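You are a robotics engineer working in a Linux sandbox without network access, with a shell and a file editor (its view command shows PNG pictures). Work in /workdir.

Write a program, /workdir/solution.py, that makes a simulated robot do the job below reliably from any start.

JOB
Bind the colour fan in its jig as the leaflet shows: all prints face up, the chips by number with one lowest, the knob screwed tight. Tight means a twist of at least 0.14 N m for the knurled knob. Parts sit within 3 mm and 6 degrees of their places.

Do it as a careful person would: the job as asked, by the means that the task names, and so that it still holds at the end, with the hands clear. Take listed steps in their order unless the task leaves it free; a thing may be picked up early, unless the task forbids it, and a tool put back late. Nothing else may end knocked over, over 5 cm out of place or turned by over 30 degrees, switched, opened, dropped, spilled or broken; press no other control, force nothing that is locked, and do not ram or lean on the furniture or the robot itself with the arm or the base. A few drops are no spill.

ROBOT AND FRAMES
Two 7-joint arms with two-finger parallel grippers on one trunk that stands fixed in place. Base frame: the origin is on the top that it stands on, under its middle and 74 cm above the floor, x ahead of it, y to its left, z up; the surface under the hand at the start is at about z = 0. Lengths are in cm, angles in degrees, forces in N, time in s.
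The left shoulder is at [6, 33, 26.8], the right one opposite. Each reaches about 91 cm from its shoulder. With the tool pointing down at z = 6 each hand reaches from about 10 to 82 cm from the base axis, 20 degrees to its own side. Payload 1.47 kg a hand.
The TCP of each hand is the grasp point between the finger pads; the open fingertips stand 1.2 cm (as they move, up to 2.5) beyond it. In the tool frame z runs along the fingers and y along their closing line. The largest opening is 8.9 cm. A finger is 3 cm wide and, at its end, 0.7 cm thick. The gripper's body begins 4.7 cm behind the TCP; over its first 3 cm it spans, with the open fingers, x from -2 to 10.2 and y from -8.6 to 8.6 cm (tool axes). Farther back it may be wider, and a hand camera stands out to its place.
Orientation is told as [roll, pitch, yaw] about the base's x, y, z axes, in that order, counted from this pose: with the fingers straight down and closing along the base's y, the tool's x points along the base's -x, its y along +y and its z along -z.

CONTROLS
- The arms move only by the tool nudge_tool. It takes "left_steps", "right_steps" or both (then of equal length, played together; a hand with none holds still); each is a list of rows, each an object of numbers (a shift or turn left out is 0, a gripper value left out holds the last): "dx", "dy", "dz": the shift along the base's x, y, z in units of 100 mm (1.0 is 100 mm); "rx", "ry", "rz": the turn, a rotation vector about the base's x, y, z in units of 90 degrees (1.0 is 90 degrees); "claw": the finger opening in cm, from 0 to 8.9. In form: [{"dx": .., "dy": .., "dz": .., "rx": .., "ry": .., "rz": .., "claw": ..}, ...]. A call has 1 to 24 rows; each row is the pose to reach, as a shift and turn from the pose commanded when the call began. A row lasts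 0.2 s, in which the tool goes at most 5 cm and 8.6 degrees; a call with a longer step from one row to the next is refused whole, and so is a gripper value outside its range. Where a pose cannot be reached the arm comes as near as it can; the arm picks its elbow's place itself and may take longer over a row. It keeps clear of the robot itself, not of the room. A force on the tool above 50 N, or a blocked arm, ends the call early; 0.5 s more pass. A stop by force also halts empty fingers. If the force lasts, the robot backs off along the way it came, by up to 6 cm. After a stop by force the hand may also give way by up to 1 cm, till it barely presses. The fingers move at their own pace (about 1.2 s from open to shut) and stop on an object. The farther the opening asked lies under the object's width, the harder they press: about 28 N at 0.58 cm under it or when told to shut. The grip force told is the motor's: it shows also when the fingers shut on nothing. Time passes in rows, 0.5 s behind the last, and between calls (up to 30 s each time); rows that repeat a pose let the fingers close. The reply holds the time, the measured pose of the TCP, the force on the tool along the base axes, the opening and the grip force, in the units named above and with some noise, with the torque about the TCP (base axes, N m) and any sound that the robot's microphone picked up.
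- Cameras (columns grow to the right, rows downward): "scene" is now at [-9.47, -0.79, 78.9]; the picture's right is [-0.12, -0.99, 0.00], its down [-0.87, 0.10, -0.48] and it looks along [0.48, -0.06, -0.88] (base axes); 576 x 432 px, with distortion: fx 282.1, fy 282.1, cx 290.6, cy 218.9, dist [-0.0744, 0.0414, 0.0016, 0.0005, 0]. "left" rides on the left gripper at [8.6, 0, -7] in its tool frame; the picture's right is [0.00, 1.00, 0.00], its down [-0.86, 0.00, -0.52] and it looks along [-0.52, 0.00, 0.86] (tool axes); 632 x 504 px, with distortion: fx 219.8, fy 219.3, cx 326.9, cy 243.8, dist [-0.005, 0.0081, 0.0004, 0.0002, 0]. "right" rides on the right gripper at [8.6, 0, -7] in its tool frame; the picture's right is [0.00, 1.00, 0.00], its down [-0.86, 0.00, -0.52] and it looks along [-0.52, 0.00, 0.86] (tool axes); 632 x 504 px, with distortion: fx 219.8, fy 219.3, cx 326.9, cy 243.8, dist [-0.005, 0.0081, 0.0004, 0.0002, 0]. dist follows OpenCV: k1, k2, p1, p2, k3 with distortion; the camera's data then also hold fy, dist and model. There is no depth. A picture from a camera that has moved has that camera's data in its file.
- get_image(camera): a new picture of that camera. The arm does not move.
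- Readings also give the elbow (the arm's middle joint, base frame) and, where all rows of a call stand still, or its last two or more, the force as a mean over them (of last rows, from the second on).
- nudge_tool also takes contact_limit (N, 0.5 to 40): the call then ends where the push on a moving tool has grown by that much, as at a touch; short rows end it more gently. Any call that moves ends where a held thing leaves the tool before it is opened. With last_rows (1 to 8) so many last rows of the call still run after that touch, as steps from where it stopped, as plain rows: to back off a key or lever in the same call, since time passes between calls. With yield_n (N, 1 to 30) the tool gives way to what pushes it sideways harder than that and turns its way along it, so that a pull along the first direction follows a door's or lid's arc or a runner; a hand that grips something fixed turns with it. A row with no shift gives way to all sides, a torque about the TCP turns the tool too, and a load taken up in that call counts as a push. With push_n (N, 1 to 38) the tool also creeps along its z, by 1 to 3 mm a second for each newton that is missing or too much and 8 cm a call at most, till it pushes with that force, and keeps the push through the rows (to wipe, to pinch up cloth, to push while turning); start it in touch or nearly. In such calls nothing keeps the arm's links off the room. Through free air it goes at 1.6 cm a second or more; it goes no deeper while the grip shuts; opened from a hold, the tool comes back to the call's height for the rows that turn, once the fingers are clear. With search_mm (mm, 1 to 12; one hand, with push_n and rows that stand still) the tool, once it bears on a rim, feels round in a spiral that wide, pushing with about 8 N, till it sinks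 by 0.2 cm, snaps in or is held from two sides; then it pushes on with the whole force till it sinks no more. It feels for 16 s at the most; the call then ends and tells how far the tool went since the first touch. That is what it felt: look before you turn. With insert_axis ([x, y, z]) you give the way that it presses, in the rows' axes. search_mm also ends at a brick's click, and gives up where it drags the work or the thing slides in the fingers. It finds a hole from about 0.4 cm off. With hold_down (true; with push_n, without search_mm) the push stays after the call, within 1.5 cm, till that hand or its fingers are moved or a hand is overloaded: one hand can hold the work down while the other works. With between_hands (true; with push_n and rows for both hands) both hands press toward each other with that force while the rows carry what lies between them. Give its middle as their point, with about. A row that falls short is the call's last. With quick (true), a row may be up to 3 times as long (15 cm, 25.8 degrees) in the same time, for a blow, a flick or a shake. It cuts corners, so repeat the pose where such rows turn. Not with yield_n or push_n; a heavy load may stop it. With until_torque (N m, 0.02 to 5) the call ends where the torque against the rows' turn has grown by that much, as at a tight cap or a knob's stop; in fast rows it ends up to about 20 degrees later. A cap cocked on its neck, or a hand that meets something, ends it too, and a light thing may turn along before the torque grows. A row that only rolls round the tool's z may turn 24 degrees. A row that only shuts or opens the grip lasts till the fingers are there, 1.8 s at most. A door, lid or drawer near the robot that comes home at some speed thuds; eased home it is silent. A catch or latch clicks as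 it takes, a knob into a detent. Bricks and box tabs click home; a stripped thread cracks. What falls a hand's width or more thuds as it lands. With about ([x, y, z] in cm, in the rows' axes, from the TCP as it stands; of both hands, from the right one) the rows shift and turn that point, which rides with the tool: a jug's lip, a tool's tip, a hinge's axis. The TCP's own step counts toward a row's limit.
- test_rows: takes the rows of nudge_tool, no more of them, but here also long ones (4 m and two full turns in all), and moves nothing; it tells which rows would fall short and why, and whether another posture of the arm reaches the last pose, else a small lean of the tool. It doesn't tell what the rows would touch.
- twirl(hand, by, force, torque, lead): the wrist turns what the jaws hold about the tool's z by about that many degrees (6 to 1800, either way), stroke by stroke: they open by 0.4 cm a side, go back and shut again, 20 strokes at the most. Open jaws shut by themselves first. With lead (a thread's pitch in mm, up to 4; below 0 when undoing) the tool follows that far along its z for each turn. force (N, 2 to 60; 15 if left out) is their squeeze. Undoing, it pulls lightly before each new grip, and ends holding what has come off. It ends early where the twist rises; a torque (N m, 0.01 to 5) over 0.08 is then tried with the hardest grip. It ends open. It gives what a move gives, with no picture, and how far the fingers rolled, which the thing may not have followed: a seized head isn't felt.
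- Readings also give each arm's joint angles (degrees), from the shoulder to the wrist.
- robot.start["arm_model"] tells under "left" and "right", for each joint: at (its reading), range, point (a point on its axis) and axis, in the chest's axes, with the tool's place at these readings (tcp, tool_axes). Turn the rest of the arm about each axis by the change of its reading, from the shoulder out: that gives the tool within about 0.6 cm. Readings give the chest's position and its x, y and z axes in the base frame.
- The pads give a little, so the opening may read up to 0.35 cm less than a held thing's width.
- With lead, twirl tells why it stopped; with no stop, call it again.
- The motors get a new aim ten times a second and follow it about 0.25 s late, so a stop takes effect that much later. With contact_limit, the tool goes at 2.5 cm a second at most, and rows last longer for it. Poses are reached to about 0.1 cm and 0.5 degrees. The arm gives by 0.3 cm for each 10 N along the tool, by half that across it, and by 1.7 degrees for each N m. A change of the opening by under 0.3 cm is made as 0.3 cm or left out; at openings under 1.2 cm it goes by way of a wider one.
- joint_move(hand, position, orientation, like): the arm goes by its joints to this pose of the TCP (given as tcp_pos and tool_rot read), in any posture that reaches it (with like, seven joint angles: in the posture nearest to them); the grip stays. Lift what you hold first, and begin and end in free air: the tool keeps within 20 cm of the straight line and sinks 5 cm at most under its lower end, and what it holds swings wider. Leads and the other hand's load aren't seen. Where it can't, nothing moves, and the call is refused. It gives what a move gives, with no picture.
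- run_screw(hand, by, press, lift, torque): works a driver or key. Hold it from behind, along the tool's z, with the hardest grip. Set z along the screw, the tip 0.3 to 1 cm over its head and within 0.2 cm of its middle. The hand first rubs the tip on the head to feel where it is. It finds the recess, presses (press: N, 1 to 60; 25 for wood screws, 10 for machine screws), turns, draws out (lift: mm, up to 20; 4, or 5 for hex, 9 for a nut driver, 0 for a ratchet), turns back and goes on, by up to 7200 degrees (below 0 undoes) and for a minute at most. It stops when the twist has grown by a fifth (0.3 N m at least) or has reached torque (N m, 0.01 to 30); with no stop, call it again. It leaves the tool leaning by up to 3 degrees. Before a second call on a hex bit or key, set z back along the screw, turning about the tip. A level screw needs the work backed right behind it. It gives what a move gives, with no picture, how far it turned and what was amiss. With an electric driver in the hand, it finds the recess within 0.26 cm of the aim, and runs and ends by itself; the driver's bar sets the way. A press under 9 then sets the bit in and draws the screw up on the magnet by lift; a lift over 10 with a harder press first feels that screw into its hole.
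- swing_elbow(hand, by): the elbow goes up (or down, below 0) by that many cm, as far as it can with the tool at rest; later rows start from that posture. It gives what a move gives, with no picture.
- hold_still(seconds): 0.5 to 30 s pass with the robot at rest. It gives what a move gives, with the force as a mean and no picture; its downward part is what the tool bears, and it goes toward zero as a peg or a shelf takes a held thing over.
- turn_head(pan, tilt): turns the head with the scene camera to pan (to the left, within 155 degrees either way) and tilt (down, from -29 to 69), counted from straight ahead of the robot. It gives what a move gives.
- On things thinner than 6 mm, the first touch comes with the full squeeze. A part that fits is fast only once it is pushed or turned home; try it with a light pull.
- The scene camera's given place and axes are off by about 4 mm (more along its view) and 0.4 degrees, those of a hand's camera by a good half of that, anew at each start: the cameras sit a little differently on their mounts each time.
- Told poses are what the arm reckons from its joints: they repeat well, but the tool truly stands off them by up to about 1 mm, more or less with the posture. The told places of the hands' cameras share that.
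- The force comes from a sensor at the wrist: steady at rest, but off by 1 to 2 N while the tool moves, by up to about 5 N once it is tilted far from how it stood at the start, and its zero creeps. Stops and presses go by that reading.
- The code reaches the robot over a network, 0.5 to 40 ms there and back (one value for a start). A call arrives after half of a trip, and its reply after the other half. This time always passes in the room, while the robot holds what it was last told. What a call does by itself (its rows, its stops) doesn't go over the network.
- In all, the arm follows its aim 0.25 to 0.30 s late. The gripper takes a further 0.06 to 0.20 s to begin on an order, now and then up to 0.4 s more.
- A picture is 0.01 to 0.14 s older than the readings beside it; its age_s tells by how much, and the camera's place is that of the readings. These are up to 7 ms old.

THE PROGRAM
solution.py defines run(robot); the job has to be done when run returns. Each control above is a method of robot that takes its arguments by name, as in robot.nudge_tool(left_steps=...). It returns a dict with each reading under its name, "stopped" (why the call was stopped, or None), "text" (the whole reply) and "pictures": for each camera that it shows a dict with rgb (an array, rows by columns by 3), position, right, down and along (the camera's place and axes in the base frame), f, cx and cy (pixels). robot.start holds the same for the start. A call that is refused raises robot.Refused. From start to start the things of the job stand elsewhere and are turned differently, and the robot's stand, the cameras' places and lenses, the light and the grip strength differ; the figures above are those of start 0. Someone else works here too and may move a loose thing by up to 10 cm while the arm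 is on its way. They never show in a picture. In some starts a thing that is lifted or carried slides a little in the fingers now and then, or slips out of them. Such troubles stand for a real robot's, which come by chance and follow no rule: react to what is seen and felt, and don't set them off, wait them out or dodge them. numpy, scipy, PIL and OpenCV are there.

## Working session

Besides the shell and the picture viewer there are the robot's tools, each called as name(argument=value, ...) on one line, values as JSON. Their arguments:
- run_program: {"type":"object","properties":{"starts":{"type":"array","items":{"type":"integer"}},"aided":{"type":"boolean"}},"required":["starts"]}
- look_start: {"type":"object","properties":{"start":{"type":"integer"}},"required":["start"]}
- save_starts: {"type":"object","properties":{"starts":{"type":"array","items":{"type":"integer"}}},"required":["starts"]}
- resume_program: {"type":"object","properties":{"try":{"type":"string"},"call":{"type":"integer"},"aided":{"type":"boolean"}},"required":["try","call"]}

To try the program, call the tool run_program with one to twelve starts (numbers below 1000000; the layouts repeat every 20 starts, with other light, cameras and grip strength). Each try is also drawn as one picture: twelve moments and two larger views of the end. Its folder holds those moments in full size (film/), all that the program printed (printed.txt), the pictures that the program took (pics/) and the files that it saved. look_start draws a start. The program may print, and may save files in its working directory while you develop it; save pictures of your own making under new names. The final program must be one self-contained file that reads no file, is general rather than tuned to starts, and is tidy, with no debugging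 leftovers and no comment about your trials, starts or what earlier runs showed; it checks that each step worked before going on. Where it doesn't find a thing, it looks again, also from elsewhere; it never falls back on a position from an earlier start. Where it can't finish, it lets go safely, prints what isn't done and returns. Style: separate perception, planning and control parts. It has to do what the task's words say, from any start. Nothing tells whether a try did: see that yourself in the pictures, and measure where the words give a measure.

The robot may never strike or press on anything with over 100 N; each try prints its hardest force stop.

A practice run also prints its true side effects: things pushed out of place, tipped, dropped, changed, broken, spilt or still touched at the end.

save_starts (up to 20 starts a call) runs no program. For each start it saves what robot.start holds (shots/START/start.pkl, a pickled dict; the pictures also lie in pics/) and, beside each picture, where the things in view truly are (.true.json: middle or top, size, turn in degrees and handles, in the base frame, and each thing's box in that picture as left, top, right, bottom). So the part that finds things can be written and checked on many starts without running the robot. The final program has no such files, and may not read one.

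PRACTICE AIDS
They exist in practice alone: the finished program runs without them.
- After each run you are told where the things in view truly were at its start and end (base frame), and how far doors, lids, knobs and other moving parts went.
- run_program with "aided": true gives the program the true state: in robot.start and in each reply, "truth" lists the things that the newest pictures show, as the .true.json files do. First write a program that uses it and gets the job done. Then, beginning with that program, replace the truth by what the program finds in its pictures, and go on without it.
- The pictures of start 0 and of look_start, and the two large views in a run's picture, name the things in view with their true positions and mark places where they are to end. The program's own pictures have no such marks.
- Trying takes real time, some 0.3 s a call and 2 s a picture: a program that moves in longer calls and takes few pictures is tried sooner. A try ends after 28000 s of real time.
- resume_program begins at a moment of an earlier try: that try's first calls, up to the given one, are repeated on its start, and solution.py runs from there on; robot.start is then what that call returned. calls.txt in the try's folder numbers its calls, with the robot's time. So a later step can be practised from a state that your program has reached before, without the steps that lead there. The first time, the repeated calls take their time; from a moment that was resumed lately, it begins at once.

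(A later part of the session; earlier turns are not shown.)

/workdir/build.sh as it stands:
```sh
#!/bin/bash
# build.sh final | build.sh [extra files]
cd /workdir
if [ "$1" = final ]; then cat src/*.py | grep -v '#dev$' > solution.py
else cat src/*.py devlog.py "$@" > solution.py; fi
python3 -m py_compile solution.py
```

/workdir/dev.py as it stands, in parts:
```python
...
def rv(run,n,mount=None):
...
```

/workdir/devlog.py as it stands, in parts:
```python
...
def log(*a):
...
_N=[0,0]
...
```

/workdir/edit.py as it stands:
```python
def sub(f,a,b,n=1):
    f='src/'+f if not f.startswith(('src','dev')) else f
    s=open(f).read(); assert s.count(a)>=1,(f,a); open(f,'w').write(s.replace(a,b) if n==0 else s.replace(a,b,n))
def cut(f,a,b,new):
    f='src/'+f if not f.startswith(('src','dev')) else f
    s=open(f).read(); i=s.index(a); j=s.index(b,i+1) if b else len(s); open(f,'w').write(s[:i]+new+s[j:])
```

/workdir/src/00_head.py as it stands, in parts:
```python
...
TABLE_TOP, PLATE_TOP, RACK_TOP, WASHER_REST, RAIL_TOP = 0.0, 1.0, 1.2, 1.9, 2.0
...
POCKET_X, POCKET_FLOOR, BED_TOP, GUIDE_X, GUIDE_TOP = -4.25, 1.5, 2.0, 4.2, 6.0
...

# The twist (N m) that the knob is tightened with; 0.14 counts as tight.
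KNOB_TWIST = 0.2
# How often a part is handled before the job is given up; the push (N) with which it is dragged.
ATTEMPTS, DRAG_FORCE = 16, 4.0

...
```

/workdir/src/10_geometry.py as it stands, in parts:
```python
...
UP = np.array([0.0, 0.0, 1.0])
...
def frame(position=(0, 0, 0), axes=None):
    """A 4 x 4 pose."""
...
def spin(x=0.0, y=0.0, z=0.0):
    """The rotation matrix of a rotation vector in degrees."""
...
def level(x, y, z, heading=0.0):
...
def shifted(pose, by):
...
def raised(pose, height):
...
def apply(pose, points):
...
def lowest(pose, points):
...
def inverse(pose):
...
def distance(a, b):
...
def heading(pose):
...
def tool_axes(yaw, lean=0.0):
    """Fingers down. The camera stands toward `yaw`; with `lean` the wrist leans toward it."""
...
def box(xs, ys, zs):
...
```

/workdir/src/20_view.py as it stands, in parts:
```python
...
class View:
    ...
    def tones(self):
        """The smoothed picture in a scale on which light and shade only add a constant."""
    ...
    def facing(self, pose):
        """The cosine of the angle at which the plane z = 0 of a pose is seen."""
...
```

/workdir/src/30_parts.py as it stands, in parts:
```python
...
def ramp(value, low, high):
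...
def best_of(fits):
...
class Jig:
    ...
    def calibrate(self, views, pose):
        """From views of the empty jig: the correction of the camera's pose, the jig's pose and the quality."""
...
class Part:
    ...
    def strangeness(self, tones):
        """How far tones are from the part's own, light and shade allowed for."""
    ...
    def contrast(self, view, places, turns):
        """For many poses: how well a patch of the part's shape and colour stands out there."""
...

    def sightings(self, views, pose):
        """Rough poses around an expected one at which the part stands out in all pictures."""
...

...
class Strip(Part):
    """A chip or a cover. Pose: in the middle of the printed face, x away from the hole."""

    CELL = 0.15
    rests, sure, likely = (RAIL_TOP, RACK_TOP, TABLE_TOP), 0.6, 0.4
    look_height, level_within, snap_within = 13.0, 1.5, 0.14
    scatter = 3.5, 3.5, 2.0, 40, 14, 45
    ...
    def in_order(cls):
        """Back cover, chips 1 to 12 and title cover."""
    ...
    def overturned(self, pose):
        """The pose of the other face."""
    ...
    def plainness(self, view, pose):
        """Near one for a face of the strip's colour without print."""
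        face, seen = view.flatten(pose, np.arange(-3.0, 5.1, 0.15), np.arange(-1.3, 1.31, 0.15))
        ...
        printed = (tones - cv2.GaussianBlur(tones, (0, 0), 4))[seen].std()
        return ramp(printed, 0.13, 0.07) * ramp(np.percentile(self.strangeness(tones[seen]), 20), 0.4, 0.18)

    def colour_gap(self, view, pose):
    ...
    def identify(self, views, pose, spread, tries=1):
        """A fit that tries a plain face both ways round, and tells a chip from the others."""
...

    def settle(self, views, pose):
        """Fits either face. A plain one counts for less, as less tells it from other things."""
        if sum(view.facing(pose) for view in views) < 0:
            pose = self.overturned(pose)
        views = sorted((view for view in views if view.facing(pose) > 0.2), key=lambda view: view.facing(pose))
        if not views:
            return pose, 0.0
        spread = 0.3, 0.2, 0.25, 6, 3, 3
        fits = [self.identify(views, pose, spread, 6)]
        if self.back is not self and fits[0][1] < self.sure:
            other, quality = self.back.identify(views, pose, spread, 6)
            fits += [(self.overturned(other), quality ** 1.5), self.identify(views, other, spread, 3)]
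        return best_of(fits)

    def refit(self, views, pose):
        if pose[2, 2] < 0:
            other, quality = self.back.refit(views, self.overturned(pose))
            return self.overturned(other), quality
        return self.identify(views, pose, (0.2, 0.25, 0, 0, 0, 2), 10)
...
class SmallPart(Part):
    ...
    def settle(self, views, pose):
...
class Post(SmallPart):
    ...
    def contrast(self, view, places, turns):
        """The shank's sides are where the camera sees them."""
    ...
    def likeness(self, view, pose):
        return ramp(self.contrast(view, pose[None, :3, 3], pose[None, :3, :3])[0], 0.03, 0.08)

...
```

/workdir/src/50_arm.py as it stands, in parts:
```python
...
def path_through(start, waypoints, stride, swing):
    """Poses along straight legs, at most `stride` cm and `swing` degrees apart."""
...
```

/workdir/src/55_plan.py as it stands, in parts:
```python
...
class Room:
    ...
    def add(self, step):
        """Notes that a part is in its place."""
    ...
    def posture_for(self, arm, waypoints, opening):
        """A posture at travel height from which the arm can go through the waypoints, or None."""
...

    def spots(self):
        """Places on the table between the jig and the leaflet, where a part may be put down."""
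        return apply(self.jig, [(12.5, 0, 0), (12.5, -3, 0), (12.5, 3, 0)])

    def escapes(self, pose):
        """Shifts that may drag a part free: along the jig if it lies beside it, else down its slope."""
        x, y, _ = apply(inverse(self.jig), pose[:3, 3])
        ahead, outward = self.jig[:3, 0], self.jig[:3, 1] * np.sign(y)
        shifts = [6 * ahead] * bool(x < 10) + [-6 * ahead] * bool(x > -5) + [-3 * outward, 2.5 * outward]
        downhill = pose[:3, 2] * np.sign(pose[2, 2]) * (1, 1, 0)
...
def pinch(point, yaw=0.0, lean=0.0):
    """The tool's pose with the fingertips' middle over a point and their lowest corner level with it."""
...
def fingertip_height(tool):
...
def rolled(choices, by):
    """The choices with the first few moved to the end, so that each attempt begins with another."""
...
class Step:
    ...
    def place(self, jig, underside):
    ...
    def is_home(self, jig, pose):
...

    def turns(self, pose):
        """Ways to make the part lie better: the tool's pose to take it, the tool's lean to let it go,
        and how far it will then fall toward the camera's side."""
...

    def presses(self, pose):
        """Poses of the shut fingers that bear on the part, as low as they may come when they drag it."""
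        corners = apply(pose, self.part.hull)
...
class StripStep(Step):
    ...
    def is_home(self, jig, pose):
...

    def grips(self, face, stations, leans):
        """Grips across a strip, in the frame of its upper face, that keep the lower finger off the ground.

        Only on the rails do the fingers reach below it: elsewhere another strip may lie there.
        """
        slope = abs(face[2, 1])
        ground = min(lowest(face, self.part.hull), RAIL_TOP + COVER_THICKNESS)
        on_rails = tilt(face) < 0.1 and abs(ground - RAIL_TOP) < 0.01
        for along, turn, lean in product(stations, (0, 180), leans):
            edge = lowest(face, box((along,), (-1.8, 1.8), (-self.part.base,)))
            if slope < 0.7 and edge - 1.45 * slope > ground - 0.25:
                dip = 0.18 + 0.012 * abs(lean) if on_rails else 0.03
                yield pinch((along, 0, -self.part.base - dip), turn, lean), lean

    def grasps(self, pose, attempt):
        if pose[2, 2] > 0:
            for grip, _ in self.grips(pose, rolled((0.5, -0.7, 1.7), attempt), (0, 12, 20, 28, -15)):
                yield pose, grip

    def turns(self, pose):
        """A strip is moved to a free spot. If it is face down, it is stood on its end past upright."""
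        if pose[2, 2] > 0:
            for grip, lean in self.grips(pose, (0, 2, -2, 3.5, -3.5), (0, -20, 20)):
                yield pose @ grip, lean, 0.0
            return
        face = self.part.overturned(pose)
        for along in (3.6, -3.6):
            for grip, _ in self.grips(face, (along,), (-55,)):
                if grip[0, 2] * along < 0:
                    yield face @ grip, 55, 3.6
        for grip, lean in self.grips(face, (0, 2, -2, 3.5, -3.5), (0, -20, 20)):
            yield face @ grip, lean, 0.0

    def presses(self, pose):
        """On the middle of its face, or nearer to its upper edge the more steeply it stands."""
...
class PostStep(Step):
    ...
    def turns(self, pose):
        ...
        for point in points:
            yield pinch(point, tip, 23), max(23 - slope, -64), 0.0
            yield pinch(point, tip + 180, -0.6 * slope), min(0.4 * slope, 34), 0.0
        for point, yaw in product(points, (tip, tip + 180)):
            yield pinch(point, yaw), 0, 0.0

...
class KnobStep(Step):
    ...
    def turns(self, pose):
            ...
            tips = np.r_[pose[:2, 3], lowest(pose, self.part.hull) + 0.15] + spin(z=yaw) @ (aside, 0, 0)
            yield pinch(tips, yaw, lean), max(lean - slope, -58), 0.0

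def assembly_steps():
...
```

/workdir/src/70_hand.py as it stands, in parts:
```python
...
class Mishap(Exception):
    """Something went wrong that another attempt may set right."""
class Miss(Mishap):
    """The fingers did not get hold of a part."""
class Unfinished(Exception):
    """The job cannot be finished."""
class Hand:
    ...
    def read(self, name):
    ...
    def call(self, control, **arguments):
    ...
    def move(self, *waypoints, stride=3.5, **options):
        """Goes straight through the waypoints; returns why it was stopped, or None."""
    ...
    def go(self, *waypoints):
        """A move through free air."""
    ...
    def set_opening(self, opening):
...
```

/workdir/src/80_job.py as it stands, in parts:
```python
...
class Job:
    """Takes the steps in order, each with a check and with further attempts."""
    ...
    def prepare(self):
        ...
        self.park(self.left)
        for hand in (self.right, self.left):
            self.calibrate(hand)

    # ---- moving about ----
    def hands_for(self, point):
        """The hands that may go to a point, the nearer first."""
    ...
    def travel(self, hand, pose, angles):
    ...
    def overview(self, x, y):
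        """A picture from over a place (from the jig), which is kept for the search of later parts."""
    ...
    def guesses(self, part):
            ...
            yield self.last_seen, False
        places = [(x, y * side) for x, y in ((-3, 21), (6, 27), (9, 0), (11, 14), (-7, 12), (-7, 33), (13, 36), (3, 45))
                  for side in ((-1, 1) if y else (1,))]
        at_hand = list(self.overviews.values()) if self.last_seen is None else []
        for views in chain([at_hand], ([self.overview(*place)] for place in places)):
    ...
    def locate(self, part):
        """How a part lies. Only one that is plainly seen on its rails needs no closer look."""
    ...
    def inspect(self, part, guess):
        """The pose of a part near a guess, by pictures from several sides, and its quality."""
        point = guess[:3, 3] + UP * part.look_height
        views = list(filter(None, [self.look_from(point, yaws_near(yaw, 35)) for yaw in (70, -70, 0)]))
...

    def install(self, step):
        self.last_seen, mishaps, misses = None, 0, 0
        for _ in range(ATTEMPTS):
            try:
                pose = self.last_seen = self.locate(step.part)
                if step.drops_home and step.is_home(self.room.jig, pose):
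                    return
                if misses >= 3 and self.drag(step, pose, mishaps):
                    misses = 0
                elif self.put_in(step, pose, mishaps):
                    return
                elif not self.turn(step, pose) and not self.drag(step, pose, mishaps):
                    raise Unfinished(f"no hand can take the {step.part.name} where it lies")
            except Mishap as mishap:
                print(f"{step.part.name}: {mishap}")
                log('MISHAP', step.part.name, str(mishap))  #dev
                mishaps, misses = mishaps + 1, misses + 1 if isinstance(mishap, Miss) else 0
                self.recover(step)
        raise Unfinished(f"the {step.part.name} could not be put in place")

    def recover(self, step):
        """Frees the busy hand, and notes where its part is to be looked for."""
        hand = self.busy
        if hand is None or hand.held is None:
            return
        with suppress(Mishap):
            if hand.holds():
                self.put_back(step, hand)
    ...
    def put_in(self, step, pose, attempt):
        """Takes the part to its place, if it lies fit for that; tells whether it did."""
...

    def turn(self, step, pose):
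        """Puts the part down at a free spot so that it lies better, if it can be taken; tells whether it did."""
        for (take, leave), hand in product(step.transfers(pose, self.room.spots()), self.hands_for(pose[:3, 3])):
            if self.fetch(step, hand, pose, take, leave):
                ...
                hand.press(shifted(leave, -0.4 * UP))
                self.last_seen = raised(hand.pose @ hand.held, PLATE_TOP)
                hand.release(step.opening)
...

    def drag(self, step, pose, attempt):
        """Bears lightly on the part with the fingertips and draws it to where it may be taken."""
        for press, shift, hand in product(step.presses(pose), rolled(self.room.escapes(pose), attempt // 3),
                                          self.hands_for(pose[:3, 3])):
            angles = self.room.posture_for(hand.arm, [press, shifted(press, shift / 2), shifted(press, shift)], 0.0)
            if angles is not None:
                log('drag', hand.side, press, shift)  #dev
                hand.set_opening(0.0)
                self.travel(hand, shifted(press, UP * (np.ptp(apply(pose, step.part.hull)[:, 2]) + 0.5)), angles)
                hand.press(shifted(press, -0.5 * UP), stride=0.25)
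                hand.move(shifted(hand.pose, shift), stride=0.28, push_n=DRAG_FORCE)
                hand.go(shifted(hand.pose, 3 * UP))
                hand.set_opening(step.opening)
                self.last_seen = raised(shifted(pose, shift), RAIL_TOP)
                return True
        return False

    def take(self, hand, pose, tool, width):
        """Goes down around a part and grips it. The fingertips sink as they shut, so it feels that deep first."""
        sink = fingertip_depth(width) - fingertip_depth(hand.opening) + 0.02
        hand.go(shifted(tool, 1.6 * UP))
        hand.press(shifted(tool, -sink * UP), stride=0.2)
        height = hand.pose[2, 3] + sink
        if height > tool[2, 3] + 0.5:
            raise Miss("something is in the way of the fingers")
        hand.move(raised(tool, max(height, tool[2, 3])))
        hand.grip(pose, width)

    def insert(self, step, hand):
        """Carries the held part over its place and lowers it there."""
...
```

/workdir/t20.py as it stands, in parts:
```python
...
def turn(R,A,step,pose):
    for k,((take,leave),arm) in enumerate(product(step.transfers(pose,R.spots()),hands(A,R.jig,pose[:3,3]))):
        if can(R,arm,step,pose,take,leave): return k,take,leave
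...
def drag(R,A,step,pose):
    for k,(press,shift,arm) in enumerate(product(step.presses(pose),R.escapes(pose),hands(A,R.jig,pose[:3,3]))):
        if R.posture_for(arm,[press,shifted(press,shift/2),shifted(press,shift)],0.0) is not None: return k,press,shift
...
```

View /workdir/v/a.png

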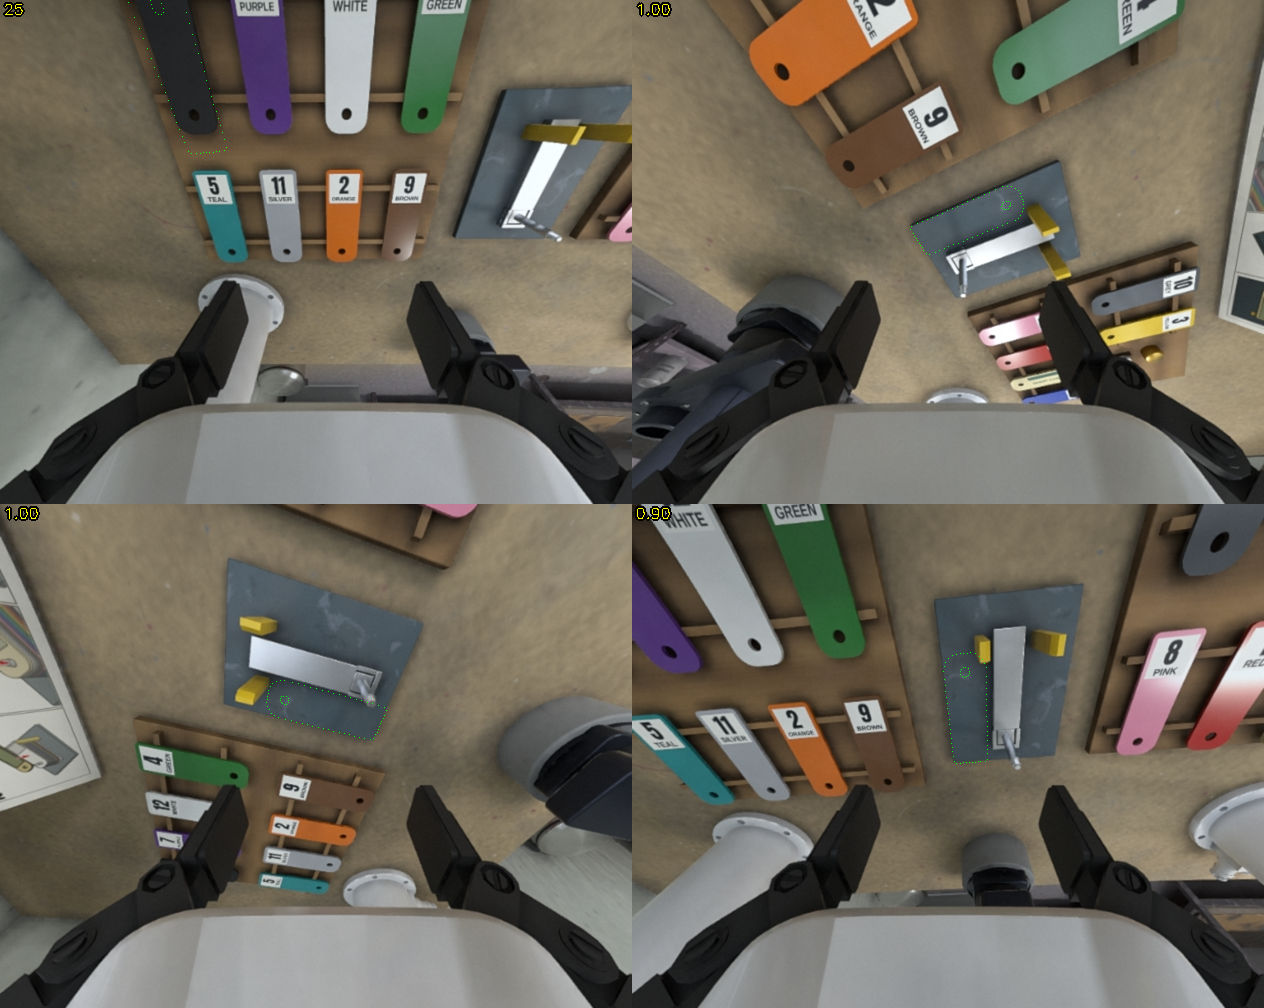

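```bash
cd /workdir; python3 - <<'E'
from edit import *
# perception
sub('30_parts.py','look_height, level_within, snap_within = 13.0, 1.5, 0.14','look_height, level_within, snap_within = 13.0, 2.5, 0.14')
sub('30_parts.py','''        return ramp(printed, 0.13, 0.07) * ramp(np.percentile(self.strangeness(tones[seen]), 20), 0.4, 0.18)
''','''        return (ramp(printed, 0.13, 0.07) * ramp(np.percentile(self.strangeness(tones[seen]), 20), 0.4, 0.18)
                * ramp(self.contrast_at(view, pose), 0.1, 0.3))
''')
sub('30_parts.py','"""Near one for a face of the strip\'s colour without print."""','"""Near one for a face of the strip\'s colour that has no print and stands out."""')
sub('30_parts.py','''    def sightings(self''','''    def contrast_at(self, view, pose):
        return self.contrast(view, pose[None, :3, 3], pose[None, :3, :3])[0]

    def sightings(self''')
sub('30_parts.py','ramp(self.contrast(view, pose[None, :3, 3], pose[None, :3, :3])[0], 0.03, 0.08)','ramp(self.contrast_at(view, pose), 0.03, 0.08)')
# planning
cut('55_plan.py','    def spots(self):','    def escapes','''    def spots(self):
        """Places between the jig and the leaflet where a part may be put down, with x toward the hand's camera."""
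        return [self.jig @ level(12.5, y, 0, yaw) for y in (0, -3, 3) for yaw in (90, -90, 60, -60, 120, -120, 0, 180)]

    def perches(self):
        """Places where a strip lies across the stack."""
        return [self.jig @ level(x, 0, self.stack_top, yaw) for x in (-0.2, -1.0, -1.7) for yaw in (90, -90)]

''')
cut('55_plan.py','    def turns(self, pose):\n        """Ways','    def presses','''    def turns(self, pose, room):
        """Ways to make the part lie better: the tool's pose to take it, its lean to let it go, and spots for that."""
        return ()

    def transfers(self, pose, room, attempt):
        """Pairs of tool poses, to take the part by one of its turns and to let it go."""
        for take, lean, spots in rolled(self.turns(pose, room), attempt):
            for spot in spots:
                leave = frame(axes=tool_axes(heading(spot), lean))
                part = leave @ inverse(take) @ pose
                underside = min(lowest(part, self.part.hull), fingertip_height(leave))
                yield take, shifted(leave, spot[:3, 3] - (*part[:2, 3], underside))

''')
cut('55_plan.py','    def grips(self, face','    def presses(self, pose):\n        """On the middle','''    def grips(self, face, stations, leans):
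        """Grips across a strip, in the frame of its upper face, that keep the lower finger off the ground.

        A leaning hand needs room under the strip. Higher than the rails, another strip may lie right
        beneath it, which the fingers have to leave out.
        """
        slope, ground = abs(face[2, 1]), lowest(face, self.part.hull)
        for along, turn, lean in product(stations, (0, 180), leans):
            edge = lowest(face, box((along,), (-1.8, 1.8), (-self.part.base,)))
            has_room = edge > min(ground + 0.4, RAIL_TOP - 0.2)
            if slope < 0.7 and edge - 1.45 * slope > min(ground, RAIL_TOP) - 0.25 and (has_room or not lean):
                dip = min(0.35 + 0.02 * abs(lean), 0.68) if lean or edge < RAIL_TOP + 0.05 else 0.2
                yield pinch((along, 0, -self.part.base - dip), turn, lean), lean

    def grasps(self, pose, attempt):
        if pose[2, 2] > 0:
            for grip, _ in self.grips(pose, rolled((0.5, -0.7, 1.7), attempt), (0, 12, 20, 28, -15)):
                yield pose, grip

    def turns(self, pose, room):
        """A strip is moved to a free spot. One that is face down is stood on its end past upright, to fall over;
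        to make room for that grip, it is laid across the stack."""
        face, spots = pose, room.spots()
        if pose[2, 2] < 0:
            face, spots = self.part.overturned(pose), room.perches()
            for along in (3.6, -3.6):
                for grip, _ in self.grips(face, (along,), (-55,)):
                    if grip[0, 2] * along < 0:
                        yield face @ grip, 55, [spot @ level(-3.6, 0, 0) for spot in room.spots()]
        for grip, lean in self.grips(face, (0, 2, -2, 3.5, -3.5), (0, -20, 20)):
            yield face @ grip, lean, spots

''')
sub('55_plan.py','''    def turns(self, pose):
        """A fallen post''','''    def turns(self, pose, room):
        """A fallen post''')
sub('55_plan.py','max(23 - slope, -64), 0.0','max(23 - slope, -64), room.spots()')
sub('55_plan.py','min(0.4 * slope, 34), 0.0','min(0.4 * slope, 34), room.spots()')
sub('55_plan.py','yield pinch(point, yaw), 0, 0.0','yield pinch(point, yaw), 0, room.spots()')
sub('55_plan.py','''    def turns(self, pose):
        """The hand takes''','''    def turns(self, pose, room):
        """The hand takes''')
sub('55_plan.py','max(lean - slope, -58), 0.0','max(lean - slope, -58), room.spots()')
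# control
sub('80_job.py','''        for hand in (self.right, self.left):
            self.calibrate(hand)
''','''        for hand, side in ((self.right, -1), (self.left, 1)):
            self.calibrate(hand)
            for x, y in OVERVIEWS[:2]:
                self.overview(x, y * side)
''')
sub('80_job.py','''        places = [(x, y * side) for x, y in ((-3, 21), (6, 27), (9, 0), (11, 14), (-7, 12), (-7, 33), (13, 36), (3, 45))
                  for side in ((-1, 1) if y else (1,))]
''','''        places = [(x, y * side) for x, y in OVERVIEWS for side in ((-1, 1) if y else (1,))]
''')
sub('00_head.py','''# The twist (N m)''','''# The places (ahead of the jig and to either side of it) from which the table is searched.
OVERVIEWS = ((-3, 21), (6, 25), (9, 0), (11, 14), (-7, 12), (-7, 33), (13, 36), (3, 45))

# The twist (N m)''')
sub('00_head.py','ATTEMPTS, DRAG_FORCE = 16, 4.0','ATTEMPTS, DRAG_FORCE = 24, 4.0')
cut('80_job.py','    def install(self, step):','    def recover','''    def install(self, step):
        """Looks at the part before each attempt. If it can't be taken where it lies, it is dragged."""
        self.last_seen = pose = None
        misses = drags = 0
        for attempt in range(ATTEMPTS):
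            try:
                before, pose = pose, self.locate(step.part)
                self.last_seen = pose
                if step.drops_home and step.is_home(self.room.jig, pose):
                    return
                if before is not None and distance(before, pose) > 1.5:
                    misses = drags = 0
                if misses < 3 + drags:
                    if self.put_in(step, pose, attempt):
                        return
                    if self.turn(step, pose, misses):
                        continue
                drags += 1
                self.drag(step, pose, drags - 1)
            except Mishap as mishap:
                print(f"{step.part.name}: {mishap}")
                log('MISHAP', step.part.name, str(mishap))  #dev
                misses += isinstance(mishap, Miss)
                self.recover(step)
        raise Unfinished(f"the {step.part.name} could not be put in place")

''')
sub('80_job.py','''    def turn(self, step, pose):''','''    def turn(self, step, pose, attempt):''')
sub('80_job.py','step.transfers(pose, self.room.spots())','step.transfers(pose, self.room, attempt)')
sub('80_job.py','self.last_seen = raised(hand.pose @ hand.held, PLATE_TOP)','self.last_seen = hand.pose @ hand.held')
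cut('80_job.py','    def drag(self','    def insert','''    def drag(self, step, pose, attempt):
        """Bears lightly on the part with the fingertips and draws it to where it may be taken."""
        for shift, press, hand in product(rolled(self.room.escapes(pose), attempt), step.presses(pose),
                                          self.hands_for(pose[:3, 3])):
            angles = self.room.posture_for(hand.arm, [press, shifted(press, shift / 2), shifted(press, shift)], 0.0)
            if angles is not None:
                log('drag', hand.side, press, shift)  #dev
                hand.set_opening(0.0)
                self.travel(hand, shifted(press, UP * (np.ptp(apply(pose, step.part.hull)[:, 2]) + 0.5)), angles)
                hand.press(shifted(press, -0.5 * UP), stride=0.25)
                hand.move(hand.pose, hand.pose, hand.pose, push_n=DRAG_FORCE)
                hand.move(shifted(hand.pose, shift), stride=0.28, push_n=DRAG_FORCE, contact_limit=4)
                self.last_seen = shifted(pose, (hand.pose[:3, 3] - press[:3, 3]) * (1, 1, 0))
                hand.go(shifted(hand.pose, 3 * UP))
                hand.set_opening(step.opening)
                return

    def take(self, hand, pose, tool, width):
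        """Goes down around a part and grips it. The fingertips sink as they shut: if they have met
        the ground, that presses them on it, and keeps them from riding up over a thin part."""
        hand.go(shifted(tool, 1.6 * UP))
        hand.press(tool, stride=0.2)
        if hand.pose[2, 3] > tool[2, 3] + 0.5:
            raise Miss("something is in the way of the fingers")
        hand.grip(pose, width)

''')
sub('80_job.py','point = guess[:3, 3] + UP * part.look_height','point = np.r_[guess[:2, 3], np.clip(guess[2, 3], RACK_TOP, BED_TOP + 3) + part.look_height]')
s=open('t20.py').read().replace('step.transfers(pose,R.spots())','step.transfers(pose,R,0)').replace("for k,(press,shift,arm) in enumerate(product(step.presses(pose),R.escapes(pose),","for k,(shift,press,arm) in enumerate(product(R.escapes(pose),step.presses(pose),")
open('t20.py','w').write(s)
E
python3 t20.py | head -20; python3 t37.py | grep -v post
python3 - <<'E'
from t39 import *
c=Strip.in_order()[0]
V=[rv('020_start15',n) for n in (22,23,24)]
p=frame((24.02,2.74,1.14),spin(z=180)); print([c.contrast_at(w,p) for w in V])
o={}
for run,kind,looks,ps,q,J in cases('runs/0[12][089]_*','back cover'):
    v=rv(run,looks[-1]); p=ps[1] if kind!='check' else J@level(-0.25,0,2.3)
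    o.setdefault(kind,[]).append(c.contrast_at(v,p))
    if kind=='confirm':
        try:
            w=rv(run,looks[-1]+1); h=w.tool@inverse(pinch((0.5,0,-0.48))); o.setdefault('hand',[]).append(c.contrast_at(w,h))
        except Exception as e: print(e)
for k,v in o.items(): print(k,np.sort(v))
E
```

```text
0 0 0 0 0 0 0 1 0 0 0 0 0 0 0 0 0 [True, True] [0, 0, 72, 0] 2.1
1 0 0 0 1 0 0 1 1 0 0 1 0 1 0 1 0 [True, True] [0, 1, 72, 0] 2.8
2 0 0 1 0 0 0 2 1 0 1 0 0 1 0 2 0 [True, True] [0, 0, 72, 0] 2.9
3 0 0 0 0 0 0 1 0 0 0 0 0 1 0 0 0 [True, True] [0, 0, 72, 0] 2.2
4 0 0 0 0 0 0 1 0 0 0 0 0 1 0 0 0 [True, True] [0, 0, 72, 0] 2.1
5 0 0 0 0 0 0 1 0 0 0 0 0 1 0 0 0 [True, True] [0, 0, 72, 0] 1.7
6 0 0 1 1 0 0 1 1 0 0 0 0 1 0 1 0 [True, True] [0, 0, 72, 0] 2.1
7 0 0 0 0 0 0 0 2 0 0 0 0 0 0 1 0 [True, True] [0, 0, 72, 0] 1.7
8 0 0 1 0 0 4 1 1 0 0 0 0 1 0 1 0 [True, True] [0, 0, 72, 0] 1.6
9 0 0 1 0 0 0 0 0 0 1 0 0 0 0 1 0 [True, True] [0, 0, 72, 0] 1.8
10 0 0 1 1 0 0 1 2 0 0 0 0 1 0 2 0 [True, True] [0, 0, 72, 0] 2.2
11 0 0 0 0 0 0 1 0 0 0 0 0 1 0 0 0 [True, True] [0, 0, 72, 0] 1.8
12 0 0 1 0 0 0 1 1 0 1 0 0 1 0 2 0 [True, True] [0, 0, 72, 0] 2.1
13 0 0 0 1 0 0 1 1 0 0 0 0 1 0 0 0 [True, True] [0, 0, 72, 0] 1.8
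14 0 0 1 1 0 0 1 3 0 0 1 0 1 0 2 0 [True, True] [0, 1, 72, 0] 2.3
15 0 0 1 0 0 0 1 1 0 0 0 0 1 0 1 0 [True, True] [0, 0, 72, 0] 2.0
16 0 0 1 0 0 0 2 1 0 0 0 0 1 0 1 0 [True, True] [0, 0, 72, 0] 1.9
17 0 0 1 0 0 0 1 1 0 0 0 0 1 0 1 0 [True, True] [0, 0, 72, 0] 1.3
18 0 0 0 2 0 0 2 1 0 0 2 0 2 0 0 0 [True, True] [0, 0, 72, 0] 2.0
19 0 0 1 0 0 0 1 2 0 0 0 0 1 0 2 0 [True, True] [0, 0, 72, 0] 2.0
0 flip [[0, 55], [55], [0, 55], [0, 55], [55], [55], [55], [55], [0, 55], [55], [0, 55], [0, 55], [0, 55], [0, 55], [0, 55], [0, 55], [0, 55], [55], [0, 55], [55]] 20.3
0 lean [120, 120, 64, 64, 20] 1.0
1 flip [[55], [0, 55], [55], [0, 55], [55], [55], [55], [55], [0, 55], [55], [0, 55], [0, 55], [0, 55], [0, 55], [0, 55], [0, 55], [0, 55], [55], [0, 55], [55]] 13.3
1 lean [120, 116, 64, 64, 20] 0.8
13 flip [[55], [55], [55], [0, 55], [55], [0, 55], [55], [0, 55], [0, 55], [55], [0, 55], [0, 55], [0, 55], [0, 55], [0, 55], [0, 55], [0, 55], [55], [20, 55], [55]] 15.1
13 lean [120, 116, 64, 64, 4] 0.7
18 flip [[55], [0, 55], [55], [0, 55], [55], [55], [55], [20, 55], [0, 55], [55], [0, 55], [0, 55], [0, 55], [0, 55], [0, 55], [0, 55], [0, 55], [55], [0, 55], [0, 55]] 50.4
18 lean [120, 116, 64, 64, 4] 0.6
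[np.float32(0.37279055), np.float32(0.41199854), np.float32(0.291383)]
confirm [0.7  0.72 0.72 0.72 0.72 0.72 0.73 0.74 0.74 0.74 0.74 0.75 0.76 0.78 0.78 0.82 0.82 0.86]
hand [0.04 0.04 0.16 0.17 0.18 0.18 0.19 0.2  0.21 0.22 0.22 0.23 0.23 0.25 0.27 0.27 0.29 0.31]
check [0.34 0.41 0.44 0.47 0.47 0.51 0.53 0.53 0.59 0.59 0.64 0.65 0.65 0.7  0.72 0.74]
inspect [0.22 0.27 0.28 0.28 0.29 0.29 0.32 0.36 0.36 0.36 0.38 0.38 0.39 0.39 0.4  0.4  0.42 0.44 0.45 0.55 0.73 0.74 0.78]
```

```bash
cd /workdir; python3 - <<'E'
from edit import *
sub('30_parts.py','''        return (ramp(printed, 0.13, 0.07) * ramp(np.percentile(self.strangeness(tones[seen]), 20), 0.4, 0.18)
                * ramp(self.contrast_at(view, pose), 0.1, 0.3))
''','''        return ramp(printed, 0.13, 0.07) * ramp(np.percentile(self.strangeness(tones[seen]), 20), 0.4, 0.18)
''')
sub('30_parts.py','"""Near one for a face of the strip\'s colour that has no print and stands out."""','"""Near one for a face of the strip\'s colour without print."""')
cut('30_parts.py','    def settle(self, views, pose):\n        """Fits either','    def refit','''    def settle(self, views, pose):
        """Fits either face. A plain one has to stand out, as little else tells it from other things."""
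        if sum(view.facing(pose) for view in views) < 0:
            pose = self.overturned(pose)
        views = sorted((view for view in views if view.facing(pose) > 0.2), key=lambda view: view.facing(pose))
        if not views:
            return pose, 0.0
        spread = 0.3, 0.2, 0.25, 6, 3, 3
        fits = [self.identify(views, pose, spread, 6)] if self.ink is not None else []
        if best_of(fits)[1] < self.sure:
            plain, quality = self.back.identify(views, pose, spread, 6)
            quality *= ramp(max(self.contrast_at(view, plain) for view in views), 0.2, 0.5)
            if self.ink is None:
                return plain, quality
            fits += [(self.overturned(plain), quality ** 1.5), self.identify(views, plain, spread, 3)]
        return best_of(fits)

''')
E
cat > chaos.py <<'E'
# ---- development only: makes parts drop ----
import json as _js
class CH:
    rng=None; plan={}; step=None; chance=1.0; kinds=('chip','cover','post','washer','knob'); dropped=set(); near=0.7
_seed=[0]
_init0=Job.__init__
def _init(self,robot):
    _init0(self,robot); CH.rng=np.random.default_rng(int(abs(self.right.pose[0,3]*1000+self.left.pose[1,3]*77))+_seed[0]); CH.job=self
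Job.__init__=_init
_insert0=Job.insert
def _insert(self,step,hand):
    name=step.part.name
    if name not in CH.dropped and any(k in name for k in CH.kinds) and CH.rng.random()<CH.chance:
        CH.dropped.add(name)
        goal=step.place(hand.jig,step.entry+0.6)@inverse(hand.held)
        way=self.way(step,hand,goal); poses=path_through(hand.pose,way,3.5,8.0)
        fine=path_through(way[0],way[1:3],0.25,8.0)
        d=np.array([np.hypot(*(p[:2,3]-goal[:2,3])) for p in fine])
        want=CH.rng.uniform(0.3,9) if CH.rng.random()<CH.near else CH.rng.uniform(0,d.max())
        k=int(np.argmin(abs(d-want))); at=fine[k]
        hand.move(way[0],*([way[1]] if d[k]<np.hypot(*(way[1][:2,3]-goal[:2,3])) else []),at)
        log('CHAOS drop',name,inverse(hand.jig)@hand.pose@hand.held)
        side=hand.side; w=hand.opening
        hand.call('nudge_tool',**{side+'_steps':[{'claw':w+0.9},{}]})
        hand.call('nudge_tool',**{side+'_steps':[{'claw':max(w-0.5,0)},{}]})
        raise Mishap('CHAOS')
    return _insert0(self,step,hand)
Job.insert=_insert
_TN=dict(zip([s.part.name for s in assembly_steps()],['binding post','back cover']+[c+' chip' for c in 'red orange yellow green teal blue purple pink brown grey silver white'.split()]+['title cover','nylon washer','knurled knob']))
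_inspect0=Job.inspect
def _inspect(self,part,guess):
    r=_inspect0(self,part,guess)
    log('RESULT',part.name,inverse(self.room.jig)@r[0],r[1])
    return r
Job.inspect=_inspect
_install0=Job.install
def _install(self,step):
    n=_N[0]; t=self.readings['clock']
    import io,contextlib
    b=io.StringIO()
    try:
        with contextlib.redirect_stdout(b): _install0(self,step)
    finally:
        L=[l.split(': ')[1][:12] for l in b.getvalue().split('\n') if l]
        if len(L)>1 or _N[0]-n>60: print(step.part.name,_N[0]-n,'calls',*L,sep='|')
Job.install=_install
E
./build.sh chaos.py
```

```text
(no output)
```

run_program(starts=[0,2,3,13])

```text
start 0: the program ran to its end; ended at 715 s after 508 calls; force stops 0; side effects: none; picture: runs/024_start0/film.png
truly, at the start (base frame, cm): binding post middle [40.9, -38.5, 3.9], turned -88.0 degrees; back cover middle [40.2, 28.4, 2.2], turned -87.0 degrees; red chip middle [28.7, -25.8, 2.1], turned -88.0 degrees; orange chip middle [26.7, 14.5, 2.1], turned -87.0 degrees; yellow chip middle [42.9, -25.2, 2.1], turned -88.0 degrees; green chip middle [41.3, 8.7, 2.1], turned -87.0 degrees; teal chip middle [26.0, 27.7, 2.1], turned -87.0 degrees; blue chip middle [29.2, -39.0, 2.1], turned -88.0 degrees; purple chip middle [40.5, 21.8, 2.1], turned -87.0 degrees; pink chip middle [28.4, -19.2, 2.1], turned -88.0 degrees; brown chip middle [27.1, 7.9, 2.1], turned -87.0 degrees; grey chip middle [42.6, -18.6, 2.1], turned -88.0 degrees; silver chip middle [26.4, 21.1, 2.1], turned -87.0 degrees; white chip middle [40.9, 15.3, 2.1], turned -87.0 degrees; title cover middle [29.0, -32.4, 2.2], turned -88.0 degrees; nylon washer middle [40.2, -32.1, 2.1], turned -88.0 degrees
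truly, at the end (base frame, cm): binding post middle [24.8, -3.7, 2.0], turned -170.0 degrees; back cover middle [40.2, 28.4, 2.2], turned -87.0 degrees; red chip middle [28.7, -25.8, 2.1], turned -88.0 degrees; orange chip middle [26.7, 14.5, 2.1], turned -87.0 degrees; yellow chip middle [42.9, -25.2, 2.1], turned -88.0 degrees; green chip middle [41.3, 8.7, 2.1], turned -87.0 degrees; teal chip middle [26.0, 27.7, 2.1], turned -87.0 degrees; blue chip middle [29.2, -39.0, 2.1], turned -88.0 degrees; purple chip middle [40.5, 21.8, 2.1], turned -87.0 degrees; pink chip middle [28.4, -19.2, 2.1], turned -88.0 degrees; brown chip middle [27.1, 7.9, 2.1], turned -87.0 degrees; grey chip middle [42.6, -18.6, 2.1], turned -88.0 degrees; silver chip middle [26.4, 21.1, 2.1], turned -87.0 degrees; white chip middle [40.9, 15.3, 2.1], turned -87.0 degrees; title cover middle [29.0, -32.4, 2.2], turned -88.0 degrees; nylon washer middle [40.2, -32.1, 2.1], turned -88.0 degrees
post|460|calls|CHAOS|it is not wh
Stopped: the post is not to be found. Not done: post, back cover, chip 1, chip 2, chip 3, chip 4, chip 5, chip 6, chip 7, chip 8, chip 9, chip 10, chip 11, chip 12, title cover, washer, knob.
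cpu 127 calls 508 looks 130

start 2: the program ran to its end; ended at 1139 s after 780 calls; force stops 0; side effects: none; picture: runs/024_start2/film.png
truly, at the start (base frame, cm): binding post middle [30.7, -38.7, 3.9], turned -37.0 degrees; back cover middle [34.5, 28.5, 2.2], turned -93.0 degrees; red chip middle [23.7, -27.3, 2.1], turned -97.0 degrees; orange chip middle [19.7, 16.1, 2.1], turned -93.0 degrees; yellow chip middle [37.8, -29.0, 2.1], turned -97.0 degrees; green chip middle [33.5, 8.8, 2.1], turned -93.0 degrees; teal chip middle [20.4, 29.3, 2.1], turned -93.0 degrees; blue chip middle [22.1, -40.4, 2.1], turned -97.0 degrees; purple chip middle [34.2, 22.0, 2.1], turned -93.0 degrees; pink chip middle [24.5, -20.7, 2.1], turned -97.0 degrees; brown chip middle [19.4, 9.5, 2.1], turned -93.0 degrees; grey chip middle [38.6, -22.4, 2.1], turned -97.0 degrees; silver chip middle [20.0, 22.7, 2.1], turned -93.0 degrees; white chip middle [33.9, 15.4, 2.1], turned -93.0 degrees; title cover middle [22.9, -33.9, 2.2], turned -97.0 degrees; nylon washer middle [34.0, -35.4, 2.1], turned -97.0 degrees
truly, at the end (base frame, cm): binding post middle [21.6, -6.0, 4.2], turned 90.0 degrees; back cover middle [25.7, -6.0, 2.2], turned -89.0 degrees; red chip middle [25.6, -6.0, 2.4], turned -89.0 degrees; orange chip middle [25.8, -1.7, 1.1], turned -88.0 degrees; yellow chip middle [37.8, -29.0, 2.1], turned -97.0 degrees; green chip middle [33.5, 8.8, 2.1], turned -93.0 degrees; teal chip middle [20.4, 29.3, 2.1], turned -93.0 degrees; blue chip middle [22.1, -40.4, 2.1], turned -97.0 degrees; purple chip middle [34.2, 22.0, 2.1], turned -93.0 degrees; pink chip middle [24.5, -20.7, 2.1], turned -97.0 degrees; brown chip middle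 [19.4, 9.5, 2.1], turned -93.0 degrees; grey chip middle [38.6, -22.4, 2.1], turned -97.0 degrees; silver chip middle [20.0, 22.7, 2.1], turned -93.0 degrees; white chip middle [33.9, 15.4, 2.1], turned -93.0 degrees; title cover middle [22.9, -33.9, 2.2], turned -97.0 degrees; nylon washer middle [34.0, -35.4, 2.1], turned -97.0 degrees
post|64|calls|CHAOS
back cover|295|calls|CHAOS
chip 2|356|calls|CHAOS
Stopped: the chip 2 could not be put in place. Not done: chip 2, chip 3, chip 4, chip 5, chip 6, chip 7, chip 8, chip 9, chip 10, chip 11, chip 12, title cover, washer, knob.
cpu 78 calls 780 looks 160

start 3: the program ran to its end; ended at 764 s after 559 calls; force stops 0; side effects: none; picture: runs/024_start3/film.png
truly, at the start (base frame, cm): binding post middle [41.0, -28.4, 3.9], turned -90.0 degrees; back cover middle [38.7, 37.5, 2.2], turned -86.0 degrees; red chip middle [29.3, -15.2, 2.1], turned -90.0 degrees; orange chip middle [25.3, 23.4, 2.1], turned -86.0 degrees; yellow chip middle [43.5, -15.2, 2.1], turned -90.0 degrees; green chip middle [39.9, 17.7, 2.1], turned -86.0 degrees; teal chip middle [24.5, 36.6, 2.1], turned -86.0 degrees; blue chip middle [29.3, -28.4, 2.1], turned -90.0 degrees; purple chip middle [39.1, 30.9, 2.1], turned -86.0 degrees; pink chip middle [29.3, -8.6, 2.1], turned -90.0 degrees; brown chip middle [25.8, 16.8, 2.1], turned -86.0 degrees; grey chip middle [43.5, -8.6, 2.1], turned -90.0 degrees; silver chip middle [24.9, 30.0, 2.1], turned -86.0 degrees; white chip middle [39.5, 24.3, 2.1], turned -86.0 degrees; title cover middle [29.3, -21.8, 2.2], turned -90.0 degrees; nylon washer middle [40.5, -22.0, 2.1], turned -90.0 degrees
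truly, at the end (base frame, cm): binding post middle [28.9, -1.0, 3.7], turned -91.0 degrees; back cover middle [38.7, 37.5, 2.2], turned -86.0 degrees; red chip middle [29.3, -15.2, 2.1], turned -90.0 degrees; orange chip middle [25.3, 23.4, 2.1], turned -86.0 degrees; yellow chip middle [43.5, -15.2, 2.1], turned -90.0 degrees; green chip middle [39.9, 17.7, 2.1], turned -86.0 degrees; teal chip middle [24.5, 36.6, 2.1], turned -86.0 degrees; blue chip middle [29.3, -28.4, 2.1], turned -90.0 degrees; purple chip middle [39.1, 30.9, 2.1], turned -86.0 degrees; pink chip middle [29.3, -8.6, 2.1], turned -90.0 degrees; brown chip middle [25.8, 16.8, 2.1], turned -86.0 degrees; grey chip middle [43.5, -8.6, 2.1], turned -90.0 degrees; silver chip middle [24.9, 30.0, 2.1], turned -86.0 degrees; white chip middle [39.5, 24.3, 2.1], turned -86.0 degrees; title cover middle [29.3, -21.8, 2.2], turned -90.0 degrees; nylon washer middle [40.5, -22.0, 2.1], turned -90.0 degrees
post|511|calls|CHAOS
Stopped: the post is not to be found. Not done: post, back cover, chip 1, chip 2, chip 3, chip 4, chip 5, chip 6, chip 7, chip 8, chip 9, chip 10, chip 11, chip 12, title cover, washer, knob.
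cpu 143 calls 559 looks 143

start 13: the program ran to its end; ended at 1008 s after 707 calls; force stops 1, the hardest at 50 N; side effects: none; picture: runs/024_start13/film.png
truly, at the start (base frame, cm): binding post middle [38.8, -23.9, 3.9], turned -88.0 degrees; back cover middle [39.5, 41.6, 2.2], turned -87.0 degrees; red chip middle [26.7, -11.0, 2.1], turned -88.0 degrees; orange chip middle [26.1, 27.6, 2.1], turned -87.0 degrees; yellow chip middle [40.9, -10.6, 2.1], turned -88.0 degrees; green chip middle [40.7, 21.9, 2.1], turned -87.0 degrees; teal chip middle [25.3, 40.8, 2.1], turned -87.0 degrees; blue chip middle [27.1, -24.2, 2.1], turned -88.0 degrees; purple chip middle [39.9, 35.1, 2.1], turned -87.0 degrees; pink chip middle [26.5, -4.4, 2.1], turned -88.0 degrees; brown chip middle [26.5, 21.0, 2.1], turned -87.0 degrees; grey chip middle [40.7, -4.0, 2.1], turned -88.0 degrees; silver chip middle [25.7, 34.2, 2.1], turned -87.0 degrees; white chip middle [40.3, 28.5, 2.1], turned -87.0 degrees; title cover middle [26.9, -17.6, 2.2], turned -88.0 degrees; nylon washer middle [38.1, -17.5, 2.1], turned -88.0 degrees
truly, at the end (base frame, cm): binding post middle [25.4, 0.5, 0.6], turned 23.0 degrees; back cover middle [39.5, 41.6, 2.2], turned -87.0 degrees; red chip middle [26.7, -11.0, 2.1], turned -88.0 degrees; orange chip middle [26.1, 27.6, 2.1], turned -87.0 degrees; yellow chip middle [40.9, -10.6, 2.1], turned -88.0 degrees; green chip middle [40.7, 21.9, 2.1], turned -87.0 degrees; teal chip middle [25.3, 40.8, 2.1], turned -87.0 degrees; blue chip middle [27.1, -24.2, 2.1], turned -88.0 degrees; purple chip middle [39.9, 35.1, 2.1], turned -87.0 degrees; pink chip middle [26.5, -4.4, 2.1], turned -88.0 degrees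; brown chip middle [26.5, 21.0, 2.1], turned -87.0 degrees; grey chip middle [40.7, -4.0, 2.1], turned -88.0 degrees; silver chip middle [25.7, 34.2, 2.1], turned -87.0 degrees; white chip middle [40.3, 28.5, 2.1], turned -87.0 degrees; title cover middle [26.9, -17.6, 2.2], turned -88.0 degrees; nylon washer middle [38.1, -17.5, 2.1], turned -88.0 degrees
post|659|calls|CHAOS|the right ha|something is
Stopped: the post is not to be found. Not done: post, back cover, chip 1, chip 2, chip 3, chip 4, chip 5, chip 6, chip 7, chip 8, chip 9, chip 10, chip 11, chip 12, title cover, washer, knob.
cpu 188 calls 707 looks 185
```

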